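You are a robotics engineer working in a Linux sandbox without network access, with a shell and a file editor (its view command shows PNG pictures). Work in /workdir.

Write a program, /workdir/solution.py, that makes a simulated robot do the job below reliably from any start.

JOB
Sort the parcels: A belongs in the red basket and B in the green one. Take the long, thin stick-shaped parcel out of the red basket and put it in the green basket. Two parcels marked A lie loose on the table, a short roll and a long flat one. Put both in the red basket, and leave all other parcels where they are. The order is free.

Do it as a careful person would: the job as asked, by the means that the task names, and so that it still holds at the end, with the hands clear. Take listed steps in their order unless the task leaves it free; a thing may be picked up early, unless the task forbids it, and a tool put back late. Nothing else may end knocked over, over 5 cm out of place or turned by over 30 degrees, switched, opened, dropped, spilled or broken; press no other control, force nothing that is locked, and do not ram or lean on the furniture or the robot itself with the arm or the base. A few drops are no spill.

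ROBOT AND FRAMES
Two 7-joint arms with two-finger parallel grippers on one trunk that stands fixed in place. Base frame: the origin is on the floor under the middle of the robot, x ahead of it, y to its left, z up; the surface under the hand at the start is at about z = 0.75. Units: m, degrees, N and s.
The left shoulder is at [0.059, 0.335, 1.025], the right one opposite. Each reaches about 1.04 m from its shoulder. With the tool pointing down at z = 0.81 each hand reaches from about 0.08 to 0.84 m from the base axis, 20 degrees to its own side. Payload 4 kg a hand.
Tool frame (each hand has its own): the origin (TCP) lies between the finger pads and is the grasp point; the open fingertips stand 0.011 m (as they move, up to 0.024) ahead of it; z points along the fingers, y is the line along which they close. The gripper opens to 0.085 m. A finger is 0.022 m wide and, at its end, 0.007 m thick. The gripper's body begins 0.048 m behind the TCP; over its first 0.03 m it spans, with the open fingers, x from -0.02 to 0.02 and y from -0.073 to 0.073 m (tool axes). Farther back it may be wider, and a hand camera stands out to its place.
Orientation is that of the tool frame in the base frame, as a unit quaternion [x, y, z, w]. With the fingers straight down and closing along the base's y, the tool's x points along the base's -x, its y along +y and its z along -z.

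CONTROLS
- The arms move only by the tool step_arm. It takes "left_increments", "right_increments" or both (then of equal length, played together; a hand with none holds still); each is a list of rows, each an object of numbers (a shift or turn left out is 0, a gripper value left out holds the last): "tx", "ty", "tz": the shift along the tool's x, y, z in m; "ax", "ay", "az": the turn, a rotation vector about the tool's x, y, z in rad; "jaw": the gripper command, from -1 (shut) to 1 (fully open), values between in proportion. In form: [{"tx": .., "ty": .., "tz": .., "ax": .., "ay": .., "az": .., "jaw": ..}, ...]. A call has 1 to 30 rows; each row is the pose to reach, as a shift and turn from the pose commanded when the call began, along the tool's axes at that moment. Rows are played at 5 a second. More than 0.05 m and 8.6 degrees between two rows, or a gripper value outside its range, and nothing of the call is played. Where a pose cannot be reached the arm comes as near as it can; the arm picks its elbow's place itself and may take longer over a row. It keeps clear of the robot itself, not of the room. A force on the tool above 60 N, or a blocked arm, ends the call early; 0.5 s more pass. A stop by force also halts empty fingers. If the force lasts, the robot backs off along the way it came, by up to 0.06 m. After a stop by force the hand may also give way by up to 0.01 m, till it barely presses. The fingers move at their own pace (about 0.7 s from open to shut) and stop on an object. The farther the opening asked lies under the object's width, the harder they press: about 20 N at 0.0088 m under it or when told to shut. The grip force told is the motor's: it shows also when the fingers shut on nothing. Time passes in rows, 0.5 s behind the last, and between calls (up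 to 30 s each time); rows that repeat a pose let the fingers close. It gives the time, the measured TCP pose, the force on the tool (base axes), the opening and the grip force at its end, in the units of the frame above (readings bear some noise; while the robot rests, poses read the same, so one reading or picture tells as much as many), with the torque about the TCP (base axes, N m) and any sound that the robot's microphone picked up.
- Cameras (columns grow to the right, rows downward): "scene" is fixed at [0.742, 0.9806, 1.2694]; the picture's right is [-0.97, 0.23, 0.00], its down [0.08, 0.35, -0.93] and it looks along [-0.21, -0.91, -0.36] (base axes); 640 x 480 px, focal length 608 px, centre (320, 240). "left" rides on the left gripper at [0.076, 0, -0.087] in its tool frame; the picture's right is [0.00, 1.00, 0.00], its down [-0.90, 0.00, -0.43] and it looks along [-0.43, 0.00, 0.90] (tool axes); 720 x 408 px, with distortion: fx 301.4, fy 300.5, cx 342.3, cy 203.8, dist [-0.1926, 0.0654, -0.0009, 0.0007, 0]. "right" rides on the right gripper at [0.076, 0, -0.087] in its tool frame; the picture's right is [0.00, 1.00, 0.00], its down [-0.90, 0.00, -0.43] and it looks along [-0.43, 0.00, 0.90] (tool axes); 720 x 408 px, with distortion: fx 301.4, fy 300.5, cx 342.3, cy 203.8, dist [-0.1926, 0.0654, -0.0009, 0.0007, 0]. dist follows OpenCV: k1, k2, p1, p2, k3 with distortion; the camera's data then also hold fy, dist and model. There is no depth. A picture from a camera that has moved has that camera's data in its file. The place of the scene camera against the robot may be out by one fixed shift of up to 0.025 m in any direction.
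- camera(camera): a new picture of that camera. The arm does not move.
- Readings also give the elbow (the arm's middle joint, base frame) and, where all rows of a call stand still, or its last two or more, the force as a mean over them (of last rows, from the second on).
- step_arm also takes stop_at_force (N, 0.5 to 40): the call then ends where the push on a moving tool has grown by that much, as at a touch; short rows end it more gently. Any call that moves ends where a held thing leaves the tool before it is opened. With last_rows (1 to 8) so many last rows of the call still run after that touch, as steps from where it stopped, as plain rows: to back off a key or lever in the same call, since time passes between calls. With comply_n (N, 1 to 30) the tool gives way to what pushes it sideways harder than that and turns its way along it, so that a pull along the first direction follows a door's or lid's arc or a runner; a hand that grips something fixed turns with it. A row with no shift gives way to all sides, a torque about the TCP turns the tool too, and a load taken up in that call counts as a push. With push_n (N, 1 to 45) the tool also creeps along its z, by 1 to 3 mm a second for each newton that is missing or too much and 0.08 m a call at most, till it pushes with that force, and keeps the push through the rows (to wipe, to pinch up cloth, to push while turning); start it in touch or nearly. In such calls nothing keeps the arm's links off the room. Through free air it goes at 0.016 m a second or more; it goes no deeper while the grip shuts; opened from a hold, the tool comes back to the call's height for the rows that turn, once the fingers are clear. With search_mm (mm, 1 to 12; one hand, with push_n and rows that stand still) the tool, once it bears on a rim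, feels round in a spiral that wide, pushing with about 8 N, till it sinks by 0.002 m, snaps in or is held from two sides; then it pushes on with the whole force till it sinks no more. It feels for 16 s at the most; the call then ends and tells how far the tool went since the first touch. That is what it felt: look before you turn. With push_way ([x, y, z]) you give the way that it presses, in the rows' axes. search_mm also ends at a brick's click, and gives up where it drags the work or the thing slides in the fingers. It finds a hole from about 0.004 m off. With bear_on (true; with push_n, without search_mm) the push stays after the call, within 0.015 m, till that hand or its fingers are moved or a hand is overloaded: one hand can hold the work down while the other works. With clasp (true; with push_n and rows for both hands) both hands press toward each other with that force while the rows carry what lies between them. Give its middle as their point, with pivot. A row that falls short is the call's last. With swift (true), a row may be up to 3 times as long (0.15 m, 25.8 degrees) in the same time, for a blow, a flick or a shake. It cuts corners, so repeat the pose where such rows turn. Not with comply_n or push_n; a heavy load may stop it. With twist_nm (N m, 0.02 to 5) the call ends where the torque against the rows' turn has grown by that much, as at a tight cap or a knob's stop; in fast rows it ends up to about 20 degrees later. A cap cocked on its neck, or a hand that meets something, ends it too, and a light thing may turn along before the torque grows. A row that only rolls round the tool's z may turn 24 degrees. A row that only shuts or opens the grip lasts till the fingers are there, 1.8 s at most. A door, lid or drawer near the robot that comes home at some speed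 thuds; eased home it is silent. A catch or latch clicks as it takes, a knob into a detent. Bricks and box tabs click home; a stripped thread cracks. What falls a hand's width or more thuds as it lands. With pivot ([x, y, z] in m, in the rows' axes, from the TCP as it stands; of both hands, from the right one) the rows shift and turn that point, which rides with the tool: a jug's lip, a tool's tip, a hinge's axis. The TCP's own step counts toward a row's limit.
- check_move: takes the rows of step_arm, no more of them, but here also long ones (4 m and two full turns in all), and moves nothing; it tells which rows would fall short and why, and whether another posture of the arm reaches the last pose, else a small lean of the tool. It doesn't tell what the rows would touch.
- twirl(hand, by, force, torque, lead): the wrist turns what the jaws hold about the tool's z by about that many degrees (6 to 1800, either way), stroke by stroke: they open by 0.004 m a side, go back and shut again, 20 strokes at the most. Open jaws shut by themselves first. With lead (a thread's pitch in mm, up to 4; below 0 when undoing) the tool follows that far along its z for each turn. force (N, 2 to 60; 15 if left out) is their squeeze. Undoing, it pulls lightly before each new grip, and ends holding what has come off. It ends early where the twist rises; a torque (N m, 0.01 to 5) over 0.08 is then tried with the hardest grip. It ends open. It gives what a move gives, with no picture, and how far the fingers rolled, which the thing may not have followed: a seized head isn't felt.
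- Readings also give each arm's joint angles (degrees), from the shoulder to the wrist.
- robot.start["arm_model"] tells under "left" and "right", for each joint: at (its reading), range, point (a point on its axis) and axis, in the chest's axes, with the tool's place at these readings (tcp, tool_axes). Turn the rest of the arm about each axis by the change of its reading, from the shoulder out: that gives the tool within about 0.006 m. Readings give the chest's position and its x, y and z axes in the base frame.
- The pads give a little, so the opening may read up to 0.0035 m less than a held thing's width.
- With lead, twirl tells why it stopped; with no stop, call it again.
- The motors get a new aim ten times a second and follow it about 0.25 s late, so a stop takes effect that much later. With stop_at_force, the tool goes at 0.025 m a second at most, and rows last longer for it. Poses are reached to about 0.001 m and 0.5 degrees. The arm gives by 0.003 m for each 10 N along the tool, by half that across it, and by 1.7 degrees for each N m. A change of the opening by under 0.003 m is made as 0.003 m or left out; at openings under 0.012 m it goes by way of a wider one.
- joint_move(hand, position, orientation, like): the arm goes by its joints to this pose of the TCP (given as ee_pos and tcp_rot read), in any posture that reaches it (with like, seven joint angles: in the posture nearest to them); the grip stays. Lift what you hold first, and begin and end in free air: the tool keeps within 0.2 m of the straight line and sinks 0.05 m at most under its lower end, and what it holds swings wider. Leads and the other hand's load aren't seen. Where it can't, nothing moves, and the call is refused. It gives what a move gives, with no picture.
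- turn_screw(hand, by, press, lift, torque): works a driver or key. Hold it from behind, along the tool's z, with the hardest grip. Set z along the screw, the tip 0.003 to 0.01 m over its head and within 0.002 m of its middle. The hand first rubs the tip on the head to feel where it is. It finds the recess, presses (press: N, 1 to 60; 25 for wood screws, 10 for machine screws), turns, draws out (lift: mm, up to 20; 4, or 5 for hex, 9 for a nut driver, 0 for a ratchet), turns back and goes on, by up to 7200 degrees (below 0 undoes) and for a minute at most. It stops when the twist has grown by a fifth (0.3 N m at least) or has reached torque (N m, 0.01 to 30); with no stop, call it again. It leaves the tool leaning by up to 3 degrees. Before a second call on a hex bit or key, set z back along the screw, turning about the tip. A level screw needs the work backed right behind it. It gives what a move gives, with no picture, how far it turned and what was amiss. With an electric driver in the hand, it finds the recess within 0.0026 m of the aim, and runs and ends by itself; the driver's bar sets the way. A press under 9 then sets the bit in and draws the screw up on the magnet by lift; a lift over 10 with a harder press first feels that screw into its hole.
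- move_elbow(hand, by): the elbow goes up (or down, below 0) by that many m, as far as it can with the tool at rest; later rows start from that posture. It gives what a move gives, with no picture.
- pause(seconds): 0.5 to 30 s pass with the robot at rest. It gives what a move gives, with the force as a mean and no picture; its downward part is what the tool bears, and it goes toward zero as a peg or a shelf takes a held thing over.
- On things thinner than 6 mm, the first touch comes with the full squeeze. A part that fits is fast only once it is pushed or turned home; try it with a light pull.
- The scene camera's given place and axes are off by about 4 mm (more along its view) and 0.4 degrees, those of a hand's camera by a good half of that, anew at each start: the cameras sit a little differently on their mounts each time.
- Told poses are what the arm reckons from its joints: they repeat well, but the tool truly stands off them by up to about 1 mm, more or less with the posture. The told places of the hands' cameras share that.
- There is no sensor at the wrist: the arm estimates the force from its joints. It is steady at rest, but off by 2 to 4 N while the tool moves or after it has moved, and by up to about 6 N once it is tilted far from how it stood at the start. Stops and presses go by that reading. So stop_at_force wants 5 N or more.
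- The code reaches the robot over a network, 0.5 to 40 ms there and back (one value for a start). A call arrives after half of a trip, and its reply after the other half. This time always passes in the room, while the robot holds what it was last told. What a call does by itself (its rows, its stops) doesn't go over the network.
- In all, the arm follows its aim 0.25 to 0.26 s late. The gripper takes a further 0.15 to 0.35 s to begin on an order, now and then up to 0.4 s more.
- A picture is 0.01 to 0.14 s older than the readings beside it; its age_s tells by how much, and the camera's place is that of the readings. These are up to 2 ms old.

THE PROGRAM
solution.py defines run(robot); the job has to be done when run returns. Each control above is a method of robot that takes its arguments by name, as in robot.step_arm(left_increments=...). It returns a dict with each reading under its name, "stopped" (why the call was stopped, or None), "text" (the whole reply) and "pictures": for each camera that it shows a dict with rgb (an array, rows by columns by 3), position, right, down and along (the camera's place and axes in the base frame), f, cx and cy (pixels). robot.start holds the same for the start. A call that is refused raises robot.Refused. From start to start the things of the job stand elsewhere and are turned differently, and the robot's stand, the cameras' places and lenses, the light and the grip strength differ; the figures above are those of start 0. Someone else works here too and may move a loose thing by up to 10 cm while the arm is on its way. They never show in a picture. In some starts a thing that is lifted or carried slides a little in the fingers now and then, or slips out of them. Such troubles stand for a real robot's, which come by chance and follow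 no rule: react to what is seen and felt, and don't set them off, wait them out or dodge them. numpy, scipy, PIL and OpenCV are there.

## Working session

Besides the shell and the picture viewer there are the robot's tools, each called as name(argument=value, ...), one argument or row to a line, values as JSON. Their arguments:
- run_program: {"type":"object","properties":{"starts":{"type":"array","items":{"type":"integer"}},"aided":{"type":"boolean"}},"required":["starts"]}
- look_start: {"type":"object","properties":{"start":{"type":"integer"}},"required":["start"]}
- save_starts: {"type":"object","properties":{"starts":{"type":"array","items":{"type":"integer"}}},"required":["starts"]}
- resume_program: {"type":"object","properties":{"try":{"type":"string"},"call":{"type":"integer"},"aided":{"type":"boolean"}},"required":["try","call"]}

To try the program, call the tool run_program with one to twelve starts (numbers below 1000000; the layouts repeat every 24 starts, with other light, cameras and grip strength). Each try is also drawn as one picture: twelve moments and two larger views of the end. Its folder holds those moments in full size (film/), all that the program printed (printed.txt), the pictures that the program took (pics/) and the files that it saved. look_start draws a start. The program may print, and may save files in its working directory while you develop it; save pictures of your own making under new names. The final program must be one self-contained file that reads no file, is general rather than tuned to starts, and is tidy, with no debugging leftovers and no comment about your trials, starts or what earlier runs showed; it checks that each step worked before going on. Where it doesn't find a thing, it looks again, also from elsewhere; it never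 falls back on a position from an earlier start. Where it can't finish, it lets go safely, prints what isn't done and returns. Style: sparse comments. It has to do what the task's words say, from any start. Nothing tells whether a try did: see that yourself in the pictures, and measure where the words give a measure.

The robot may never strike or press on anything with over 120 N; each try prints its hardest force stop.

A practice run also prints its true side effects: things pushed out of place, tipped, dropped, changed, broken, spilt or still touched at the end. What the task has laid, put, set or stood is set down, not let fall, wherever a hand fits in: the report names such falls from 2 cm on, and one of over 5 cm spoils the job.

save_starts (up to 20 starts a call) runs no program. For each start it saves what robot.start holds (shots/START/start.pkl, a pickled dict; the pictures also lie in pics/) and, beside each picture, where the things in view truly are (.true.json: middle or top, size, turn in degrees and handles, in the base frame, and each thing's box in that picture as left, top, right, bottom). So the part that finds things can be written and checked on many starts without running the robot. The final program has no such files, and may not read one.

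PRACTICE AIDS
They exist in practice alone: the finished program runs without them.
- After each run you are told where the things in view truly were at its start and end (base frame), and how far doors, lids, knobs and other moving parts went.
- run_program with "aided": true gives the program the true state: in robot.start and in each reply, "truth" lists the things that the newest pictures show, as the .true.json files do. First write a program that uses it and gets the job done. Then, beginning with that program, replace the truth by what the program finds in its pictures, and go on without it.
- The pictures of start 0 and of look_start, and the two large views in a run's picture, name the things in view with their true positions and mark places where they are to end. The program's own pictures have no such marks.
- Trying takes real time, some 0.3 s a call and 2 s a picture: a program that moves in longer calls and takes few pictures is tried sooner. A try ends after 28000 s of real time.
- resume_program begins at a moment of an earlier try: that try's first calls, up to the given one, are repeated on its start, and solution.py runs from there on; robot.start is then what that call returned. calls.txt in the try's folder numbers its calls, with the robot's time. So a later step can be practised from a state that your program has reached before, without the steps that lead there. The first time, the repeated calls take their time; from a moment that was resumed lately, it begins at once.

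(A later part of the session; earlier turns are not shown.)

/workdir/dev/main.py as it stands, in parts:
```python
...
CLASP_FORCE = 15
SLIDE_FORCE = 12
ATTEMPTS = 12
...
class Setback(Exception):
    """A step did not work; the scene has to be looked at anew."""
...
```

```bash
cd /workdir/dev; sed -i 's/^SLIDE_FORCE = 12/SLIDE_FORCE = {"stick": 7, "roll": 7, "flat": 12}/' main.py
cat > lg.py <<'EOF'
import sys,re
for d in sys.argv[1:]:
    lo=0
    if ':' in d: d,lo=d.split(':'); lo=int(lo)
    print('---',d); out=[]; call=0
    for l in open(f'/workdir/runs/{d}/log.txt'):
        l=l.rstrip()
        m=re.match(r'   (mv|cam) (\d+)',l)
        if m: call=int(m[2])
        if call<lo or not re.match(r'##|!!|END|  \?\?|  TT| = locate',l) or re.match(r'## (scan|set_down|unclasp|withdraw|deliver)',l) or "Setback('dropped')" in l: continue
        if l.startswith('!!') and 'left the tool' in l: continue
        l=re.sub(r' s-?0.00','',l); l=re.sub(r' [\d.]+s$','',l); l=re.sub(r'Grip\(([\d.]+) (\w)\w+ T\([^ ]* y([-\d]+) l(\d+)\) w[\d.]+ (\([^)]*\)|\w+)\)',r'G(\1 \2 y\3 l\4)',l)
        l=re.sub(r'^!! (\w+) .*Setback',r'!! \1 ',l); l=re.sub(r'; the commanded.*','',l); l=re.sub(r'\b0\.','.',l); l=l.replace(' parcel','').replace(' call ','@').replace(' = locate ','L ').replace(' -> ',' ').replace(', ',',')
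        out.append(l.strip()[:150])
    print(' | '.join(out))
EOF
python3 lg.py 011_start{1,3,4,5,7,8,11,13,16,22}
```

```text
--- 011_start1
## overview .000@2 | L stick P(.798,.132,.766 y161) | ## carry stick G(4.70 l y179 l21) P(.530,.000,.762 y165)@30 | ??@37 stopped in row 5 (left hand): the held thing left the tool | L stick P(.798,.133,.766 y159) | ## carry stick G(4.60 l y-179 l13) P(.545,.000,.762 y150)@60 | TT thin stick [.794,.134,.912] -21.0 175 [.897,.927]@67 | TT thin stick [.676,.07,.913] -25.0 176 [.898,.928]@68 | ## DROP stick {left:T(.630,.095,.934 y-25 l13)} | TT thin stick [.807,.133,.766] -28.0 0 [.754,.778]@69 | L stick P(.809,.131,.766 y152) | ## carry stick G(3.77 l y180 l11) P(.545,.000,.762 y150)@92 | TT thin stick [.806,.133,.918] -28.0 0 [.906,.93]@99 | TT thin stick [.713,.086,.918] -28.0 0 [.906,.93]@100 | ## DROP stick {left:T(.668,.110,.935 y-29 l11)} | TT thin stick [.787,.154,.766] -31.0 180 [.754,.778]@101 | TT small flat [.731,.268,.761] -108.0 180 [.754,.769]@101 | L stick P(.790,.152,.766 y149) | ## carry stick G(1.72 l y180 l11) P(.545,.000,.762 y150)@124 | ??@131 stopped in row 5 (left hand): the held thing left the tool | L stick P(.790,.153,.766 y149) | ## carry stick G(1.35 l y180 l20) P(.530,.000,.762 y165)@154 | TT thin stick [.787,.155,.918] -31.0 180 [.906,.93]@161 | TT thin stick [.527,.001,.915] -15.0 179 [.901,.928]@162 | TT thin stick [.528,.0,.766] -15.0 179 [.752,.779]@163 | TT thin stick [.529,.0,.762] -15.0 180 [.75,.774]@164 | L stick P(.533,-.002,.762 y165) | ## carry stick G(.28 r y180 l20) P(.806,-.286,.766 y170)@169 | TT thin stick [.528,-.005,.762] -15.0 180 [.75,.774]@176 | TT thin stick [.496,.005,.856] -15.0 180 [.844,.868]@177 | TT thin stick [.496,.005,.918] -15.0 180 [.906,.93]@178 | TT thin stick [.808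,-.286,.919] -10.0 179 [.906,.931]@179 | TT thin stick [.807,-.286,.768] -10.0 179 [.756,.781]@181 | L stick P(.808,-.291,.766 y169) | L roll P(.489,-.103,.761 y133) | ## carry roll G(.08 l y180 l11) P(.767,.160,.765 y150)@208 | TT short roll [.473,-.085,.859] -48.0 0 [.848,.87]@216 | TT short roll [.473,-.086,.917] -48.0 0 [.906,.929]@217 | TT short roll [.612,.031,.918] -40.0 0 [.907,.93]@218 | ## DROP roll {left:T(.611,.032,.935 y-39 l11)} | TT short roll [.288,-.215,.468] -85.0 77 [.429,.507]@219 | ??@219 heard: thud | TT short roll [-.063,-.486,.015] -34.0 90 [.0,.029]@220 | ??@220 heard: thud | ## overview .000@244 | ## overview .100@272 | ## overview -.100@300 | L roll None | L flat P(.487,.157,.760 y11) | ## slide flat G(.36 l y-90 l15)@331 | !! slide flat G(.36 l y-90 l15) TypeError("'int' object is not subscriptable")@336
--- 011_start3
## overview .000@2 | L stick P(.744,.182,.766 y161) | ## carry stick G(3.78 l y179 l13) P(.530,.059,.762 y105)@30 | TT thin stick [.743,.184,.912] -20.0 180 [.9,.924]@38 | TT thin stick [.593,.098,.914] -59.0 179 [.9,.927]@39 | ## DROP stick {left:T(.601,.084,.934 y-59 l12)} | TT thin stick [.54,.058,.765] -68.0 90 [.75,.779]@40 | L stick P(.541,.056,.762 y112) | ## carry stick G(.88 r y0 l28) P(.850,-.264,.766 y30)@65 | TT thin stick [.559,.015,.854] -67.0 90 [.839,.868]@73 | TT thin stick [.559,.014,.919] -67.0 90 [.904,.934]@74 | TT thin stick [.712,-.129,.912] -111.0 90 [.88,.944]@75 | ## DROP stick {right:T(.704,-.151,.934 y69 l21)} | TT thin stick [.703,-.132,.769] -128.0 90 [.754,.783]@76 | TT 2041 4531 [.775,-.142,.775] -38.0 0 [.754,.796]@76 | TT 4253 8915 [.71,-.245,.771] -48.0 0 [.754,.788]@76 | ## overview .000@98 | ## overview .100@126 | ## overview -.100@154 | L stick None | L roll P(.385,-.055,.761 y128) | ## carry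 roll G(.00 l y180 l0) P(.707,.210,.765 y160)@184 | TT short roll [.379,-.057,.92] 127.0 1 [.909,.932]@192 | TT short roll [.663,.174,.919] 155.0 1 [.907,.93]@193 | ## DROP roll {left:T(.663,.174,.935 y-24 l0)} | TT short roll [.688,.227,.765] 148.0 180 [.754,.776]@194 | L roll P(.687,.226,.765 y147) | L flat P(.427,.421,.760 y45) | ## slide flat G(.36 l y-90 l15)@208 | !! slide flat G(.36 l y-90 l15) TypeError("'int' object is not subscriptable")@213
--- 011_start4
## overview .000@2 | L stick P(.742,.085,.766 y161) | ## carry stick G(5.36 r y178 l36) P(.652,-.357,.766 y130)@50 | TT big [.825,.2,.786] -91.0 180 [.754,.818]@56 | TT thin stick [.745,.084,.913] -20.0 179 [.9,.925]@58 | TT thin stick [.72,-.036,.914] -28.0 179 [.9,.928]@59 | ## DROP stick {right:T(.741,-.049,.933 y-30 l34)} | TT thin stick [.81,.045,.778] 36.0 10 [.75,.805]@60 | L stick P(.812,.050,.777 y36 s-.15) | ## carry stick G(4.86 r y0 l42) P(.680,-.400,.766 y60)@82 | TT thin stick [.809,.048,.778] 35.0 10 [.75,.805]@88 | TT thin stick [.81,.048,.923] 35.0 10 [.896,.951]@89 | TT thin stick [.78,-.052,.922] 41.0 9 [.897,.948]@90 | ## DROP stick {right:T(.803,-.032,.936 y41 l35)} | TT thin stick [.811,-.184,.762] 15.0 180 [.75,.774]@91 | L stick P(.812,-.184,.762 y14) | ## carry stick G(.36 r y0 l20) P(.644,-.379,.766 y30)@115 | TT thin stick [.777,-.193,.855] 16.0 180 [.843,.867]@122 | TT thin stick [.778,-.192,.919] 16.0 180 [.907,.931]@123 | TT thin stick [.642,-.38,.918] 29.0 180 [.906,.931]@124 | TT thin stick [.645,-.38,.768] 29.0 180 [.756,.781]@126 | L stick P(.645,-.377,.766 y29) | L roll P(.428,-.142,.761 y37) | ## carry roll G(.09 l y0 l11) P(.704,.105,.765 y-20)@153 | TT short roll [.411,-.152,.86] -143.0 0 [.848,.871]@161 | TT short roll [.411,-.152,.917] -143.0 0 [.906,.928]@162 | TT short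 roll [.576,-.008,.917] -175.0 2 [.905,.93]@163 | ## DROP roll {left:T(.571,-.009,.935 y5 l10)} | TT short roll [.462,.012,.781] -19.0 180 [.77,.792]@164 | L roll P(.654,-.067,.828 y166 s0.41) | ## free_up roll@187 | !! free_up ('no hand can get at it')@187 | ## overview .000@201 | ## overview .100@231 | ## overview -.100@259 | L roll None | L flat P(.488,.070,.760 y101) | ## slide flat G(.36 r y-90 l15)@290 | TT short roll [.461,.011,.781] -23.0 180 [.77,.792]@295 | !! slide flat G(.36 r y-90 l15) TypeError("'int' object is not subscriptable")@297
--- 011_start5
## overview .000@2 | L stick P(.747,.132,.766 y161) | ## carry stick G(3.59 l y179 l21) P(.530,.133,.762 y90)@30 | TT thin stick [.744,.135,.913] -20.0 180 [.901,.926]@37 | TT thin stick [.579,.14,.914] -74.0 177 [.898,.93]@38 | ## DROP stick {left:T(.584,.114,.935 y-75 l18)} | TT thin stick [.417,.049,.762] -48.0 180 [.75,.774]@39 | ??@39 heard: thud | ## overview .000@64 | L stick P(.420,.047,.762 y132) | ## carry stick G(.00 r y180 l0) P(.671,-.345,.766 y130)@73 | TT thin stick [.416,.048,.92] -48.0 180 [.908,.932]@81 | TT thin stick [.563,-.179,.921] -49.0 180 [.908,.933]@82 | ## DROP stick {right:T(.563,-.178,.935 y-49 l0)} | TT thin stick [.55,-.091,.762] 5.0 0 [.75,.774]@83 | TT short roll [.683,-.053,.761] 53.0 0 [.75,.772]@83 | ## overview .000@107 | ## overview .100@138 | ## overview -.100@166 | L stick None | L roll P(.620,-.086,.761 y4) | ## carry roll G(.28 l y0 l20) P(.733,.151,.765 y-30)@199 | TT thin stick [.515,-.094,.856] 5.0 0 [.844,.868]@207 | TT thin stick [.515,-.094,.918] 5.0 0 [.906,.93]@208 | TT thin stick [.584,.035,.918] -11.0 1 [.906,.931]@209 | ## DROP roll {left:T(.646,.022,.935 y-11 l19)} | TT thin stick [.588,-.032,.762] -23.0 180 [.75,.774]@210 | TT short roll [.695,-.062,.761] 58.0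 0 [.75,.772]@210 | ## overview .000@232 | L roll P(.554,-.017,.761 y155) | ## carry roll G(.08 l y180 l11) P(.725,.151,.765 y150)@241 | TT thin stick [.576,-.029,.762] -25.0 180 [.75,.774]@249 | ??@249 stopped in row 6 (left hand): the held thing left the tool | L roll P(.541,-.013,.761 y153) | ## carry roll G(.00 l y180 l0) P(.709,.160,.765 y160)@272 | TT thin stick [.574,-.03,.92] -27.0 180 [.908,.932]@280 | TT thin stick [.601,-.003,.92] -26.0 180 [.907,.932]@281 | ## DROP roll {left:T(.565,.014,.935 y-26 l0)} | TT thin stick [.6,.005,.762] -17.0 180 [.75,.774]@282 | L roll P(.563,.015,.761 y161) | ## carry roll G(.68 l y180 l20) P(.718,.184,.765 y-110)@304 | TT thin stick [.567,.046,.762] -32.0 0 [.75,.774]@311 | ??@311 stopped in row 7 (left hand): the held thing left the tool | L roll P(.548,.062,.761 y151) | ## carry roll G(.09 r y0 l11) P(.515,.089,.761 y105)@333 | !! confirm ('it has moved')@337 | L roll P(.538,.066,.761 y151) | ## carry roll G(.20 r y0 l0) P(.515,.089,.761 y105)@351 | TT thin stick [.568,.049,.92] -31.0 0 [.908,.933]@359 | TT square [.693,.096,.77] -93.0 180 [.754,.786]@359 | TT tiny [.781,.088,.761] -11.0 180 [.754,.768]@359 | TT red basket [.77,.213,.81] -96.0 0 [.75,.87]@359 | TT small flat [.69,.289,.761] -113.0 180 [.754,.769]@359 | TT big [.836,.262,.786] -95.0 180 [.754,.818]@359 | TT thin stick [.526,.05,.919] -75.0 0 [.906,.931]@360 | TT thin stick [.526,.049,.769] -75.0 0 [.757,.781]@361 | TT thin stick [.526,.05,.762] -75.0 0 [.75,.774]@362 | L roll P(.540,.009,.761 y103) | ## carry roll G(.78 l y-179 l13) P(.726,.184,.765 y80)@367 | TT thin stick [.519,.029,.859] -76.0 1 [.847,.871]@374 | TT thin stick [.519,.029,.92] -76.0 1 [.907,.932]@375 | TT thin stick [.733,.225,.921] -99.0 1 [.908,.933]@376 | TT thin stick [.733,.225,.772] -100.0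 5 [.759,.786]@378 | TT thin stick [.733,.225,.767] -100.0 5 [.754,.78]@379 | L roll P(.745,.263,.765 y86) | L flat P(.477,.509,.760 y60) | ## slide flat G(.36 l y-90 l15)@395 | !! slide flat G(.36 l y-90 l15) TypeError("'int' object is not subscriptable")@400
--- 011_start7
## overview .000@2 | L stick P(.745,.133,.766 y161) | ## carry stick G(3.98 l y179 l13) P(.485,.133,.762 y135)@30 | TT big [.825,.25,.786] -91.0 180 [.754,.818]@35 | TT thin stick [.746,.135,.912] -20.0 175 [.899,.926]@37 | TT thin stick [.617,.135,.913] -32.0 176 [.899,.926]@38 | ## DROP stick {left:T(.630,.124,.934 y-33 l13)} | TT thin stick [.714,.15,.766] -38.0 180 [.754,.778]@39 | L stick P(.718,.151,.762 y142) | ## carry stick G(3.35 l y180 l11) P(.485,.133,.762 y135)@62 | TT thin stick [.714,.151,.919] -38.0 180 [.907,.931]@69 | TT thin stick [.594,.142,.912] -42.0 176 [.893,.93]@70 | ## DROP stick {left:T(.584,.151,.934 y-42 l11)} | TT thin stick [.536,.081,.765] -82.0 90 [.75,.779]@71 | L stick P(.538,.079,.762 y98) | ## carry stick G(.75 r y-1 l13) P(.568,-.286,.766 y100)@96 | TT thin stick [.541,.081,.766] -83.0 83 [.75,.782]@103 | TT thin stick [.519,.092,.762] -86.0 0 [.75,.774]@104 | ??@104 stopped in row 6 (right hand): the held thing left the tool | L stick P(.521,.092,.762 y94) | ## carry stick G(.00 r y0 l0) P(.559,-.279,.766 y90)@127 | TT thin stick [.523,.092,.762] -87.0 0 [.75,.774]@134 | TT thin stick [.523,.091,.921] -87.0 0 [.909,.933]@135 | TT thin stick [.561,-.278,.919] -90.0 1 [.906,.931]@136 | TT thin stick [.559,-.277,.769] -90.0 0 [.757,.782]@138 | TT thin stick [.559,-.278,.766] -90.0 0 [.754,.778]@139 | L stick P(.561,-.279,.766 y90) | L roll P(.452,-.014,.761 y54) | ## carry roll G(.55 l y0 l20) P(.716,.185,.765 y70)@165 | TT short roll [.429,-.039,.855] -126.0 0 [.844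,.866]@173 | TT short roll [.429,-.039,.917] -126.0 0 [.906,.928]@174 | TT short roll [.561,.063,.917] -118.0 0 [.905,.928]@175 | ## DROP roll {left:T(.558,.058,.935 y61 l20)} | TT short roll [.429,.189,.761] -162.0 0 [.75,.772]@176 | ??@176 heard: thud | ## overview .000@200 | L roll P(.431,.189,.761 y18) | ## carry roll G(.00 l y0 l0) P(.708,.162,.765 y-20)@209 | TT short roll [.428,.19,.92] -162.0 0 [.909,.931]@216 | TT short roll [.561,.177,.92] -180.0 1 [.908,.931]@217 | ## DROP roll {left:T(.561,.176,.935 y0 l0)} | TT short roll [.582,.21,.761] -106.0 0 [.75,.772]@218 | L roll P(.584,.211,.761 y74) | ## free_up roll@240 | ## slide roll G(1.25 l y-90 l28)@240 | TT short roll [.585,.209,.761] -106.0 0 [.75,.772]@244 | !! slide roll G(1.25 l y-90 l28) TypeError("'int' object is not subscriptable")@245
--- 011_start8
## overview .000@2 | L stick P(.742,.083,.766 y161) | ## carry stick G(5.32 r y178 l36) P(.807,-.530,.766 y130)@30 | !! carry ('the fingers did not get hold of it')@38 | L stick P(.742,.083,.766 y161) | ## carry stick G(2.96 l y179 l21) P(.485,-.104,.762 y150)@60 | TT thin stick [.745,.085,.917] -20.0 179 [.905,.929]@67 | TT thin stick [.644,.011,.917] -24.0 179 [.904,.929]@68 | ## DROP stick {left:T(.662,.001,.935 y-25 l21)} | TT thin stick [.798,.012,.783] -7.0 167 [.752,.815]@69 | L stick P(.798,.010,.785 y173 s0.22) | ## free_up stick@92 | !! free_up ('no hand can get at it')@92 | L stick P(.799,.010,.784 y173 s0.22) | ## free_up stick@114 | !! free_up ('no hand can get at it')@114 | L stick P(.799,.009,.783 y173 s0.22) | ## free_up stick@136 | !! free_up ('no hand can get at it')@136 | L stick P(.799,.009,.783 y173 s0.22) | ## free_up stick@158 | !! free_up ('no hand can get at it')@158 | L stick P(.799,.009,.783 y173 s0.22) | ## free_up stick@180 | !!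 free_up ('no hand can get at it')@180 | L stick P(.799,.009,.783 y173 s0.22) | ## free_up stick@202 | !! free_up ('no hand can get at it')@202 | L stick P(.799,.009,.783 y173 s0.22) | ## free_up stick@224 | !! free_up ('no hand can get at it')@224 | L stick P(.799,.010,.784 y173 s0.22) | ## free_up stick@246 | !! free_up ('no hand can get at it')@246 | L stick P(.799,.009,.783 y173 s0.22) | ## free_up stick@268 | !! free_up ('no hand can get at it')@268 | L stick P(.799,.010,.784 y173 s0.22) | ## free_up stick@290 | !! free_up ('no hand can get at it')@290 | L stick P(.799,.010,.784 y173 s0.22) | L roll P(.583,.034,.761 y98) | ## free_up roll@314 | ## slide roll G(1.28 l y-90 l28)@314 | !! slide roll G(1.28 l y-90 l28) TypeError("'int' object is not subscriptable")@319
--- 011_start11
## overview .000@2 | L stick P(.697,.180,.766 y161) | ## carry stick G(4.14 l y179 l13) P(.485,-.059,.762 y90)@30 | TT thin stick [.694,.183,.91] -20.0 177 [.896,.924]@37 | TT thin stick [.57,.048,.912] -61.0 178 [.898,.926]@38 | ## DROP stick {left:T(.582,.023,.934 y-61 l11)} | TT thin stick [.447,-.063,.762] -37.0 180 [.75,.774]@39 | L stick P(.448,-.070,.762 y143) | ## carry stick G(.00 r y180 l0) P(.711,-.338,.766 y140)@62 | TT thin stick [.445,-.066,.762] -38.0 180 [.75,.774]@69 | TT thin stick [.445,-.065,.92] -38.0 180 [.908,.932]@70 | TT thin stick [.6,-.222,.92] -38.0 180 [.907,.932]@71 | ## DROP stick {right:T(.598,-.222,.935 y-39 l0)} | TT thin stick [.699,-.289,.766] -36.0 180 [.754,.778]@72 | L stick P(.703,-.294,.762 y144) | L roll P(.324,-.168,.761 y60) | ## carry roll G(.30 l y180 l20) P(.682,.200,.765 y150)@108 | TT short roll [.331,-.155,.761] 49.0 0 [.75,.772]@116 | ??@116 stopped in row 5 (left hand): the held thing left the tool | L roll P(.333,-.159,.761 y49) | ## carry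 roll G(.10 l y0 l0) P(.658,.208,.765 y-20)@141 | TT short roll [.333,-.157,.92] 49.0 0 [.909,.931]@149 | TT short roll [.585,.129,.92] -5.0 0 [.908,.931]@150 | ## DROP roll {left:T(.587,.128,.935 y-5 l0)} | TT short roll [.594,.165,.769] -91.0 90 [.754,.783]@151 | L roll P(.672,.008,.806 y127 s0.78) | ## carry roll G(2.65 r y-3 l25) P(.500,-.015,.761 y90)@173 | !! carry ('the fingers did not get hold of it')@183 | ## overview .000@197 | ## overview .100@225 | ## overview -.100@253 | L roll None | L flat P(.409,.196,.760 y150) | ## slide flat G(.52 l y-90 l0)@287 | !! slide flat G(.52 l y-90 l0) TypeError("'int' object is not subscriptable")@292
--- 011_start13
## overview .000@2 | L stick P(.747,.182,.766 y160) | ## carry stick G(3.46 l y179 l21) P(.530,.044,.762 y90)@30 | TT thin stick [.748,.188,.766] -23.0 180 [.754,.778]@38 | ??@38 stopped in row 5 (left hand): the held thing left the tool | L stick P(.752,.186,.766 y157) | ## carry stick G(3.14 l y-179 l13) P(.515,.044,.762 y105)@61 | TT thin stick [.745,.185,.766] -25.0 180 [.754,.778]@68 | ??@68 stopped in row 5 (left hand): the held thing left the tool | L stick P(.747,.183,.766 y155) | ## carry stick G(3.19 l y180 l11) P(.530,.044,.762 y105)@91 | ??@98 stopped in row 4 (left hand): the held thing left the tool | L stick P(.748,.184,.766 y154) | ## carry stick G(3.28 l y180 l0) P(.530,.044,.762 y105)@121 | TT thin stick [.744,.186,.921] -26.0 180 [.909,.933]@128 | TT thin stick [.605,.091,.921] -58.0 180 [.909,.933]@129 | ## DROP stick {left:T(.580,.131,.935 y-58 l0)} | TT thin stick [.442,.046,.764] -118.0 3 [.749,.778]@130 | ## overview .000@155 | L stick P(.446,.043,.762 y62) | ## carry stick G(.08 r y0 l11) P(.760,-.448,.766 y20)@164 | TT thin stick [.433,.03,.86] -118.0 0 [.847,.872]@172 | TT thin stick [.433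,.03,.918] -118.0 0 [.905,.93]@173 | TT thin stick [.652,-.284,.914] -146.0 2 [.899,.929]@174 | ## DROP stick {right:T(.646,-.289,.935 y34 l10)} | TT thin stick [.652,-.285,.877] -143.0 6 [.857,.897]@175 | L stick P(.648,-.283,.871 y36 s0.07) | ## carry stick G(2.36 r y-2 l24) P(.760,-.447,.766 y20)@197 | TT thin stick [.65,-.282,.877] -144.0 6 [.856,.897]@202 | TT thin stick [.65,-.282,.922] -144.0 6 [.901,.942]@203 | TT thin stick [.763,-.447,.916] -161.0 18 [.891,.94]@204 | TT thin stick [.763,-.447,.77] -161.0 15 [.752,.788]@206 | L stick P(.759,-.443,.766 y20) | L roll P(.418,-.150,.761 y33) | ## carry roll G(.00 l y0 l0) P(.710,.219,.765 y-20)@234 | TT short roll [.423,-.15,.92] 33.0 0 [.909,.931]@242 | TT short roll [.61,.095,.918] -2.0 1 [.907,.929]@243 | ## DROP roll {left:T(.613,.094,.935 y-2 l0)} | TT short roll [.673,.117,.797] -43.0 0 [.786,.808]@244 | ## overview .000@268 | L roll P(.674,.114,.795 y136) | L flat P(.507,.319,.760 y105) | ## slide flat G(.36 l y-90 l15)@289 | !! slide flat G(.36 l y-90 l15) TypeError("'int' object is not subscriptable")@294
--- 011_start16
## overview .000@2 | L stick P(.694,.131,.766 y161) | ## carry stick G(6.52 r y178 l24) P(.833,-.324,.766 y140)@30 | TT thin stick [.694,.134,.913] -20.0 180 [.901,.925]@38 | TT thin stick [.75,-.052,.914] -29.0 179 [.901,.927]@39 | ## DROP stick {right:T(.776,-.072,.934 y-30 l23)} | TT thin stick [.796,-.013,.762] -3.0 0 [.75,.774]@40 | L stick P(.798,-.014,.762 y-1) | ## free_up stick@64 | !! free_up ('no hand can get at it')@64 | ## overview .000@77 | ## overview .100@105 | ## overview -.100@136 | L stick None | L roll P(.545,-.010,.761 y36) | ## carry roll G(.28 l y0 l20) P(.672,.151,.765 y-30)@166 | TT short roll [.515,-.03,.855] -143.0 0 [.844,.866]@174 | TT short roll [.515,-.03,.917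] -143.0 0 [.906,.928]@175 | TT short roll [.55,.01,.917] -158.0 2 [.903,.93]@176 | ## DROP roll {left:T(.544,.007,.935 y23 l18)} | TT short roll [.439,-.073,.763] 47.0 39 [.745,.781]@177 | L roll P(.618,-.015,.826 y173 s0.28) | ## free_up roll@199 | !! free_up ('no hand can get at it')@199 | ## overview .000@213 | L roll P(.440,-.074,.761 y48) | ## carry roll G(.00 l y0 l0) P(.656,.159,.765 y-20)@225 | TT short roll [.439,-.073,.922] 49.0 40 [.904,.94]@233 | TT short roll [.517,.01,.921] 24.0 40 [.903,.94]@234 | ## DROP roll {left:T(.516,.009,.935 y24 l0)} | TT short roll [.529,-.097,.763] -50.0 141 [.745,.781]@235 | ??@235 heard: thud | L roll P(.531,-.098,.761 y129) | ## carry roll G(.08 l y180 l11) P(.664,.160,.765 y150)@260 | TT short roll [.517,-.081,.861] -50.0 133 [.842,.879]@268 | TT short roll [.518,-.082,.918] -50.0 133 [.9,.936]@269 | TT short roll [.663,.16,.917] -31.0 133 [.899,.936]@270 | TT short roll [.664,.159,.768] -31.0 133 [.75,.786]@272 | TT short roll [.669,.164,.767] -30.0 163 [.752,.782]@275 | TT short roll [.671,.167,.765] -30.0 180 [.754,.776]@276 | L roll P(.669,.166,.765 y151) | L flat P(.411,.321,.760 y109) | ## slide flat G(.52 l y-90 l0)@288 | !! slide flat G(.52 l y-90 l0) TypeError("'int' object is not subscriptable")@293
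--- 011_start22
## overview .000@2 | L stick P(.743,.134,.766 y161) | ## carry stick G(3.20 l y179 l13) P(.530,.133,.762 y90)@30 | TT big [.825,.25,.786] -92.0 180 [.754,.818]@35 | ??@37 stopped in row 5 (left hand): the held thing left the tool | L stick P(.747,.138,.766 y159) | ## carry stick G(3.59 l y179 l21) P(.530,.133,.762 y90)@60 | TT big [.827,.254,.786] -91.0 180 [.754,.818]@65 | TT thin stick [.748,.14,.766] -21.0 180 [.754,.778]@66 | TT thin stick [.753,.141,.766] -24.0 180 [.754,.778]@67 | ??@67 stopped in row 6 (left hand): the held thing left the tool | L stick P(.753,.142,.766 y156) | ## carry stick G(2.18 l y180 l20) P(.515,.148,.762 y105)@90 | TT thin stick [.754,.143,.918] -25.0 180 [.906,.93]@97 | TT thin stick [.593,.146,.917] -59.0 178 [.901,.932]@98 | ## DROP stick {left:T(.584,.159,.935 y-59 l18)} | TT thin stick [.544,.096,.765] -102.0 90 [.75,.779]@99 | L stick P(.545,.096,.762 y78) | ## carry stick G(1.49 r y1 l13) P(.764,-.225,.766 y80)@124 | TT thin stick [.547,.096,.766] -103.0 83 [.75,.782]@131 | TT thin stick [.531,.079,.862] -103.0 83 [.846,.879]@132 | TT thin stick [.531,.08,.922] -103.0 83 [.906,.938]@133 | TT thin stick [.582,.013,.921] -102.0 83 [.905,.937]@134 | ## DROP stick {right:T(.576,-.011,.936 y79 l13)} | TT thin stick [.548,.061,.762] -126.0 0 [.75,.774]@135 | L stick P(.548,.062,.762 y54) | ## carry stick G(.51 r y0 l20) P(.804,-.185,.766 y30)@161 | TT thin stick [.53,.033,.856] -126.0 0 [.844,.869]@168 | TT thin stick [.529,.033,.918] -126.0 0 [.906,.93]@169 | TT thin stick [.804,-.185,.917] -150.0 1 [.905,.93]@170 | TT thin stick [.804,-.185,.767] -150.0 0 [.754,.779]@172 | L stick P(.805,-.184,.766 y30) | L roll P(.490,-.177,.761 y65) | ## carry roll G(.67 r y0 l28) P(.440,-.148,.761 y75)@199 | TT short roll [.471,-.219,.848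] 65.0 1 [.836,.859]@206 | TT short roll [.471,-.219,.914] 65.0 1 [.902,.926]@207 | TT short roll [.44,-.147,.914] 75.0 1 [.903,.926]@208 | TT short roll [.44,-.148,.767] 75.0 1 [.756,.779]@209 | TT short roll [.44,-.147,.761] 75.0 0 [.75,.772]@210 | L roll P(.441,-.148,.761 y75) | ## carry roll G(.08 l y180 l11) P(.714,.162,.765 y160)@215 | TT short roll [.446,-.129,.859] 74.0 0 [.848,.87]@223 | TT short roll [.446,-.129,.918] 74.0 0 [.907,.929]@224 | TT short roll [.651,.093,.918] 140.0 2 [.905,.931]@225 | ## DROP roll {left:T(.648,.095,.935 y-40 l9)} | TT short roll [.675,.148,.765] 53.0 180 [.754,.776]@226 | L roll P(.675,.151,.761 y54) | L flat P(.489,.567,.760 y100) | ## slide flat G(.36 l y-90 l15)@250 | !! slide flat G(.36 l y-90 l15) TypeError("'int' object is not subscriptable")@255
```

```bash
cd /workdir; ls; ls dev; wc -l dev/main.py; sed -n 1,420p dev/main.py
```

```text
dev
ls_true.py
pics
runs
shots
solution.py
start0
base.py
drop.py
e1.py
ed.py
instr.py
lg.py
lg.sh
main.py
main_v1.py
mk.sh
p1.py
p2.py
st.py
t1.py
t2.py
t3.py
t4.py
t5.py
util.py
1246 dev/main.py
"""Sort three parcels into two baskets.

The stick and the roll are taken with one hand. The flat parcel is wider than the jaws, so it
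is slid square to the red basket and carried between both hands. Poses are 4x4 matrices in the
base frame; lengths are in m and angles in rad.
"""
import itertools
from collections import Counter, namedtuple

import cv2
import numpy as np
from scipy.spatial.transform import Rotation

HANDS = ("left", "right")
OTHER = {"left": "right", "right": "left"}
SIDE = {"left": 1, "right": -1}
DEG = np.pi / 180
X, Y, Z = np.eye(3)

TABLE = 0.75
FLOOR = TABLE + 0.004
RIM = TABLE + 0.12
TRAVEL = RIM + 0.065
FLAT_TRAVEL = RIM + 0.035
CLASP_FORCE = 15
SLIDE_FORCE = {"stick": 7, "roll": 7, "flat": 12}
ATTEMPTS = 12
SIZE = {
    "stick": np.array([0.183, 0.029, 0.024]),
    "roll": np.array([0.107, 0.029, 0.022]),
    "flat": np.array([0.227, 0.091, 0.020]),
}
OUTLINE = {"stick": (0.181, 0.027), "roll": (0.101, 0.028), "flat": (0.227, 0.090), "basket": (0.393, 0.314)}
RIM_EDGE = {"red": TABLE + 0.108, "green": TABLE + 0.101}
HOME = {"stick": "green", "roll": "red", "flat": "red"}
FLOOR_HALF = np.array([0.163, 0.125])
WALL_FLARE = 0.016
RIM_REACH = 0.034

SHOULDER = {hand: np.array([0.06, 0.333 * SIDE[hand], 1.025]) for hand in HANDS}
UPPER_ARM, FOREARM, WRIST_TO_TCP = 0.421, 0.314, 0.31
CAMERA = np.array([0.076, 0.0, -0.087])
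OPEN = 0.085

CELL, LAYER, LAYERS = 0.002, 0.005, 28
CORNER = np.array([0.1, -0.95])
CELLS = (600, 950)
SCAN_STEPS = np.array([(0, 0, 0), (0, 0.05, 0), (0.045, 0, 0), (0, -0.05, 0), (-0.045, 0, 0)])


class Setback(Exception):
    """A step did not work; the scene has to be looked at anew."""


# Geometry

def spin(vector):
    return Rotation.from_rotvec(vector).as_matrix()


def pose(position=(0, 0, 0), axes=np.eye(3)):
    position = np.asarray(position, float)
    result = np.zeros(position.shape[:-1] + (4, 4))
    result[..., :3, :3], result[..., :3, 3], result[..., 3, 3] = axes, position, 1
    return result


def shifted(frame, by):
    return pose(by) @ frame


def at_height(frame, z):
    result = frame.copy()
    result[..., 2, 3] = z
    return result


def apply(frame, points):
    return points @ frame[..., :3, :3].swapaxes(-1, -2) + frame[..., None, :3, 3]


def local(frame, points):
    return (points - frame[:3, 3]) @ frame[:3, :3]


def wrap(angle, period=2 * np.pi):
    return (angle + period / 2) % period - period / 2


def bearing(vector):
    return np.arctan2(vector[..., 1], vector[..., 0])


def span(vector):
    return np.hypot(vector[..., 0], vector[..., 1])


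def downward(yaw=0.0, pitch=0.0, roll=0.0):
    """Tool axes with the camera toward yaw and the fingers pitched toward it."""
    return spin(yaw * Z) @ spin(roll * X) @ spin(-pitch * Y) @ np.diag([1, -1, -1])


def lean_and_yaw(axes):
    normal = np.cross(-Z, axes[:, 2])
    sine = np.linalg.norm(normal)
    lean = normal * np.arctan2(sine, -axes[2, 2]) / max(sine, 1e-9)
    return lean, bearing(spin(-lean) @ axes[:, 0])


def lattice(xs, ys, z=0.0):
    x, y = np.meshgrid(xs, ys, indexing="ij")
    return np.dstack([x, y, np.full_like(x, z)])


def spread(low, high, step):
    return np.linspace(low, high, max(2, int(np.ceil(abs(high - low) / step)) + 1))


def underside(name):
    half = SIZE[name] / 2
    return lattice(spread(-half[0], half[0], 0.01), spread(-half[1], half[1], 0.015), -half[2]).reshape(-1, 3)


def covers(frame, name, points, margin):
    """Which points lie over or under a parcel."""
    level = pose(frame[:3, 3], spin(bearing(frame[:3, 0]) * Z))
    half = SIZE[name][:2] / 2 * [span(frame[:3, 0]), 1] + margin
    return (np.abs(local(level, points)[..., :2]) <= half).all(-1)


def beyond_floor(basket, points):
    """Level distance of points from a basket's floor, below 0 inside."""
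    over = np.abs(local(basket, points)[..., :2]) - FLOOR_HALF
    return span(np.maximum(over, 0)) + np.minimum(over.max(-1), 0)


def aligned(frame, like):
    return frame if frame[:3, 0] @ like[:3, 0] >= 0 else frame @ pose(axes=spin(np.pi * Z))


def mismatch(first, second, length):
    """How far the ends of a thing lie apart in two of its poses."""
    ends = np.array([X, -X]) * length / 2
    return span(apply(first, ends) - apply(aligned(second, first), ends)).max()


GRID = lattice(*(CORNER[k] + CELL * np.arange(CELLS[k]) for k in range(2)), TABLE)
READY = {hand: pose([0.46, 0.29 * SIDE[hand], 1.13], downward(0, 10 * DEG)) for hand in HANDS}
PARKED = {hand: pose([0.44, 0.47 * SIDE[hand], 1.1], downward()) for hand in HANDS}


def cell_of(points):
    return tuple(np.clip(np.rint((points[..., k] - CORNER[k]) / CELL).astype(int), 0, CELLS[k] - 1) for k in range(2))


def disc(cells):
    return cv2.getStructuringElement(cv2.MORPH_ELLIPSE, (cells, cells))


def distance_to(mask):
    return np.minimum(cv2.distanceTransform((~mask).astype(np.uint8), cv2.DIST_L2, 5) * CELL, 1.0)


# The robot's shape and reach

def tip_reach(opening):
    return np.sqrt(0.0572 ** 2 - (opening / 2 - 0.006) ** 2) - 0.0331


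def finger_sections(opening):
    """Cross sections (z, half width along x, inner y, outer y) from a fingertip back to the palm."""
    tip, inner = tip_reach(opening), opening / 2
    return np.array([
        (tip, 0.011, inner, inner + 0.008),
        (tip - 0.015, 0.011, inner, inner + 0.013),
        (tip - 0.035, 0.014, inner, inner + 0.018),
        (tip - 0.048, 0.019, inner, inner + 0.031),
        (-0.068, 0.02, 0.008, max(0.064, inner + 0.03)),
    ])


def hand_points(opening):
    sections = np.vstack([finger_sections(opening), (-0.088, 0.022, 0, 0.062), (-0.097, 0.038, 0, 0.04),
                          (-0.2, 0.04, 0, 0.035)])
    points = []
    for first, second in zip(sections, sections[1:]):
        for z, half, inner, outer in np.linspace(first, second, int((first[0] - second[0]) / 0.009) + 1, False):
            points += [(x, y, z) for x in (-half, half) for y in (inner, (inner + outer) / 2, outer)] + [(0, outer, z)]
    points += [(x, 0.016, z) for x in (-0.056, 0.068, 0.096) for z in (-0.078, -0.09, -0.102, -0.114)]
    points += [(0.075, y, -0.13) for y in (0.015, 0.045)]
    return np.vstack([points, np.array(points) * [1, -1, 1]])


def posture(hand, frames):
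    """Joint angles (degrees) with the elbow up, and the distance from shoulder to wrist."""
    wrist = frames[..., :3, 3] - WRIST_TO_TCP * frames[..., :3, 2] - SHOULDER[hand]
    stretch, turn = np.linalg.norm(wrist, axis=-1), bearing(wrist)
    elbow = np.arccos(np.clip((stretch ** 2 - UPPER_ARM ** 2 - FOREARM ** 2) / (2 * UPPER_ARM * FOREARM), -1, 1))
    raised = np.arctan2(FOREARM * np.sin(elbow), UPPER_ARM + FOREARM * np.cos(elbow))
    shoulder = np.arctan2(span(wrist), wrist[..., 2]) - raised
    forearm = spin(turn[..., None] * Z) @ spin((shoulder + elbow)[..., None] * Y)
    rest = forearm.swapaxes(-1, -2) @ frames[..., :3, :3]
    twist, bend = bearing(rest[..., 2]), np.arccos(np.clip(rest[..., 2, 2], -1, 1))
    roll = np.arctan2(-rest[..., 2, 1], rest[..., 2, 0])
    flipped = np.abs(twist) > np.pi / 2
    twist, bend, roll = wrap(twist + flipped * np.pi), np.where(flipped, -bend, bend), wrap(roll + flipped * np.pi)
    side = SIDE[hand]
    return np.stack([-side * turn, shoulder, 0 * turn, elbow, side * twist, bend, side * roll], -1) / DEG, stretch


def toward_limit(value, easy, limit):
    """A cost that is 0 up to easy, 1 at the limit and infinite beyond it."""
    part = np.maximum((value - easy) / (limit - easy), 0)
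    return np.where(part > 1, np.inf, part ** 2)


def strain(hand, frames):
    """The cost of tool poses to an arm; infinite out of its reach or by the other, parked arm."""
    angles, stretch = posture(hand, frames)
    turn, _, _, elbow, twist, bend, roll = np.moveaxis(angles, -1, 0)
    # At a nearly straight wrist the elbow's swing stands in for the forearm's twist.
    needed = twist * ramp(np.abs(bend), 15, 40)
    roll = wrap(roll + twist - needed, 360)
    return (toward_limit(stretch, 0.685, 0.724) + toward_limit(elbow, 132, 142) + toward_limit(np.abs(turn), 60, 85)
            + toward_limit(np.abs(needed), 50, 95) + toward_limit(bend, 100, 112) + 1.5 * ramp(bend, 25, 0)
            + toward_limit(np.abs(roll), 100, 155) + toward_limit(-SIDE[hand] * frames[..., 1, 3], 0.15, 0.24))


# Pictures

def project(picture, points):
    offset = points - picture["position"]
    depth = np.maximum(offset @ picture["along"], 0.01)
    x, y = offset @ picture["right"] / depth, offset @ picture["down"] / depth
    k1, k2, p1, p2, k3 = picture.get("dist", np.zeros(5))
    r2 = x * x + y * y
    capped = np.minimum(r2, 4.0)
    scale = 1 + capped * (k1 + capped * (k2 + capped * k3))
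    u = picture["f"] * (x * scale + 2 * p1 * x * y + p2 * (r2 + 2 * x * x)) + picture["cx"]
    v = picture.get("fy", picture["f"]) * (y * scale + p1 * (r2 + 2 * y * y) + 2 * p2 * x * y) + picture["cy"]
    return np.clip(np.stack([u, v], -1), -5000, 5000).astype(np.float32)


def lookup(image, pixels):
    return cv2.remap(image, pixels, None, cv2.INTER_LINEAR, borderValue=(np.nan,) * 4)


def seen_mean(values, axis=0):
    values = np.asarray(values)
    count = np.isfinite(values).sum(axis)
    return np.where(count > 0, np.nansum(values, axis) / np.maximum(count, 1), np.nan).astype(np.float32)


def ramp(values, low, high):
    return np.clip((values - low) / (high - low), 0, 1)


def log_colour(picture):
    return np.log(cv2.GaussianBlur(np.asarray(picture["rgb"], np.float32), (0, 0), 0.8) + 12)


def wood_tint(pictures):
    """The table's log red/green and green/blue ratios, as this camera renders them."""
    points = lattice(np.arange(0.42, 0.9, 0.01), np.arange(-0.6, 0.6, 0.01), TABLE)
    tints = np.vstack([-np.diff(lookup(log_colour(p), project(p, points))).reshape(-1, 2) for p in pictures])
    wooden = tints[(np.abs(tints[:, 0] - 0.1) < 0.25) & (tints[:, 1] > 0.1)]
    if len(wooden) < 100:
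        raise Setback("the table is not in view")
    return np.median(wooden, 0)


class View:
    """A hand camera's picture in log colours, NaN where the hand or its load hides the scene."""

    def __init__(self, picture, tool, opening, tint, load=None):
        self.picture, self.tint, self.colour = picture, tint, log_colour(picture)
        rings = np.array([[(x, y, z) for x in (-half, half) for y in (inner, outer)]
                          for z, half, inner, outer in finger_sections(opening)])
        solids = [rings[k:k + 2].reshape(-1, 3) * [1, side, 1] for k in range(len(rings) - 1) for side in (1, -1)]
        solids.append(lattice([-0.02, 0.02], [-0.04, 0.04], -0.054).reshape(-1, 3))
        hidden = np.zeros(self.colour.shape[:2], np.uint8)
        for solid in solids + ([] if load is None else [load]):
            hull = cv2.convexHull(project(self.picture, apply(tool, solid)).astype(np.int32))
            cv2.fillConvexPoly(hidden, hull, 1)
        self.colour[cv2.dilate(hidden, disc(15)) > 0] = np.nan

    def sample(self, key, points):
        colour = lookup(self.colour, project(self.picture, points))
        redder, yellower = np.moveaxis(-np.diff(colour) - self.tint, -1, 0)
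        red, green = ramp(redder, 0.12, 0.4), ramp(0.6 * yellower - redder, 0.08, 0.34)
        grey = ramp(-redder - yellower, 0.12, 0.34) * (1 - green) * (1 - red)
        wood = ramp(np.maximum(np.abs(redder) / 0.1, np.abs(yellower) / 0.14), 1.05, 0.95)
        return {"red": red, "green": green, "grey": grey, "wood": wood, "light": colour[..., 2],
                "parcel": grey - colour.max(-1)}[key]

    def texture(self):
        shade = log_colour(self.picture).mean(2)
        return np.dstack([2 * (shade - cv2.GaussianBlur(shade, (0, 0), 4)), np.diff(self.colour)])


def field(views, key):
    return lambda points: seen_mean([view.sample(key, points) for view in views])


def match_outline(level, fill, outline, middle, radius, step):
    """The best pose of a rectangle at whose four sides `level` drops, and its score from 0 to 1."""
    cells = int((radius + outline[0] / 2) / step) + 6
    steps = np.arange(-cells, cells + 1) * step
    offsets = lattice(steps, steps)
    images = [np.asarray(source(middle + offsets), np.float32) for source in (level, fill)]
    length, width = (side / step for side in outline)
    best = (-1.0, None)
    for yaw in spread(0, np.pi, min(6 / length, 7.5 * DEG))[:-1]:
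        turn = cv2.getRotationMatrix2D((cells, cells), -yaw / DEG, 1)
        height, inside = (cv2.warpAffine(image, turn, image.shape, borderValue=np.nan) for image in images)
        score = cv2.blur(np.nan_to_num(inside, nan=0.5), (int(width * 0.35) * 2 + 1, int(length * 0.45) * 2 + 1))
        for axis, reach, window, least, power in ((1, width, (1, int(length * 0.45) * 2 + 1), 0.0, 0.5),
                                                  (0, length, (int(width * 0.3) * 2 + 1, 1), 0.12, 0.25)):
            drop = np.roll(height, 2, axis) - np.roll(height, -2, axis)
            for sign in (1, -1):
                edge = cv2.blur(np.nan_to_num(ramp(sign * drop, 0.05, 0.6), nan=0.3), window)
                score *= np.maximum(np.roll(edge, -sign * round(reach / 2), axis), least) ** power
        score = cv2.GaussianBlur(score, (3, 3), 0) * (span(offsets) <= radius)
        peak = np.unravel_index(score.argmax(), score.shape)
        if score[peak] > best[0]:
            best = (float(score[peak]), pose(middle + spin(yaw * Z) @ offsets[peak], spin(yaw * Z)))
    return best


def refine_outline(level, outline, frame, reach=0.008):
    """Move a rectangle onto the steepest drops of `level` near its sides."""
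    across = np.linspace(-reach, reach, 33)
    for _ in range(4):
        rows, misses = [np.diag([0.05, 0.05, 0.002])], [np.zeros(3)]
        for axis, sign, half in itertools.product((0, 1), (1, -1), (1, -1)):
            normal, tangent = (X, Y)[axis] * sign, (Y, X)[axis] * half
            along = np.linspace(0.19, 0.38, 16) * outline[1 - axis]
            edge = normal * outline[axis] / 2 + along[:, None] * tangent
            profile = seen_mean(level(apply(frame, edge[:, None] + across[:, None] * normal)))
            drop = np.maximum(np.nan_to_num(profile[:-4] - profile[4:]), 0)
            weight = min(drop.max() / 0.2, 1) ** 2 * np.isfinite(profile).all()
            rows.append(weight * np.array([[*normal[:2], np.cross(edge.mean(0), normal)[2]]]))
            misses.append([weight * (drop ** 4 @ across[2:-2]) / (np.sum(drop ** 4) + 1e-12)])
        dx, dy, turn = np.linalg.lstsq(np.vstack(rows), np.concatenate(misses), rcond=None)[0]
        frame = pose(apply(frame, np.array([[dx, dy, 0]]))[0], spin(turn * Z) @ frame[:3, :3])
    return frame


def rough_basket(views, colour):
    points = GRID[::4, ::4] + 0.07 * Z
    mask = cv2.blur(np.nan_to_num(field(views, colour)(points)), (5, 5)) > 0.25
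    count, labels, stats, _ = cv2.connectedComponentsWithStats(mask.astype(np.uint8))
    if count < 2 or stats[1:, cv2.CC_STAT_AREA].max() < 200:
        return None
    return points[labels == 1 + stats[1:, cv2.CC_STAT_AREA].argmax()].mean(0)


def find_basket(views, colour, near):
    level = field(views, colour)
    score, frame = match_outline(level, lambda points: np.ones(points.shape[:2]), OUTLINE["basket"],
                                 np.array([*near[:2], RIM_EDGE[colour]]), 0.14, 0.004)
    return refine_outline(level, OUTLINE["basket"], frame, 0.01) if score > 0.3 else None


def matches_map(view, colour, basket, heights):
    """Whether a view from above a basket shows its rim and its parcels where they are thought to be."""
    sides = lattice([-1, 1], np.linspace(-0.75, 0.75, 60))
    ring = np.concatenate([sides, sides[..., [1, 0, 2]]])
    inner, outer = (view.sample(colour, apply(basket, ring * (np.r_[OUTLINE["basket"], 0] / 2 + out))) for out in (-0.014, 0.022))
    heights = cv2.erode(heights, disc(9))
    tops = view.sample(colour, (GRID + heights[..., None] * Z)[::2, ::2])[heights[::2, ::2] > 0]
    misplaced = np.sum(inner < 0.5) + np.sum(outer > 0.5)
    return misplaced < 8 + 0.2 * np.isfinite(inner).sum() and np.sum(tops > 0.5) * (2 * CELL) ** 2 < 0.0015


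def find_lying(views, name, near, radius, allowed):
    """Score and pose of a parcel whose middle is at the height of `near`."""
    level, grey = field(views, "parcel"), field(views, "grey")
    score, frame = match_outline(level, lambda points: np.where(allowed[cell_of(points)], grey(points), 0),
                                 OUTLINE[name], near, radius, 0.0028)
    return score, refine_outline(level, OUTLINE[name], frame)


def has_label(view, name, frame):
    light = view.sample("light", apply(frame, underside(name)[None] * [0.9, 0.6, 0]))
    light = light[np.isfinite(light)]
    return light.size > 12 and np.ptp(np.percentile(light, [25, 88])) > 0.45


def stereo_heights(views, points):
    """Heights over the table at which the views agree, smoothed along rows and columns."""
    heights = np.arange(-0.006, 0.15, 0.003)
    textures = [view.texture() for view in views]
    costs = np.zeros(points.shape[:2] + heights.shape, np.float32)
    for k, height in enumerate(heights):
        samples = [lookup(texture, project(view.picture, points + height * Z)) for view, texture in zip(views, textures)]
        pairs = np.array([np.minimum(np.abs(a - b).sum(2), 0.35) for a, b in itertools.combinations(samples, 2)])
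        costs[..., k] = cv2.GaussianBlur((np.nansum(pairs, 0) + 0.045) / (np.isfinite(pairs).sum(0) + 0.3), (0, 0), 1.5)
    total = np.zeros_like(costs)
    for axis, direction in itertools.product((0, 1), (1, -1)):
        lines, sums = (np.moveaxis(volume, axis, 0)[::direction] for volume in (costs, total))
        path = np.zeros_like(lines[0])
        for line, summed in zip(lines, sums):
            path = path - path.min(1, keepdims=True)
            cheapest = np.minimum(path, 0.5)
            cheapest[:, 1:] = np.minimum(cheapest[:, 1:], path[:, :-1] + 0.04)
            cheapest[:, :-1] = np.minimum(cheapest[:, :-1], path[:, 1:] + 0.04)
            path = line + cheapest
            summed += path
    return cv2.medianBlur(heights[total.argmin(2)].astype(np.float32), 5)


def parcel_heights(views, middle, baskets):
    """A map of how high parcels stand over the table around `middle`."""
    window = tuple(slice(max(index - 115, 0), index + 115) for index in cell_of(middle))
    points = GRID[window]
    heights = stereo_heights(views, points)
    surface = points + heights[..., None] * Z
    parcel = field(views, "grey")(surface) > 0.5
    for colour, basket in baskets.items():
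```

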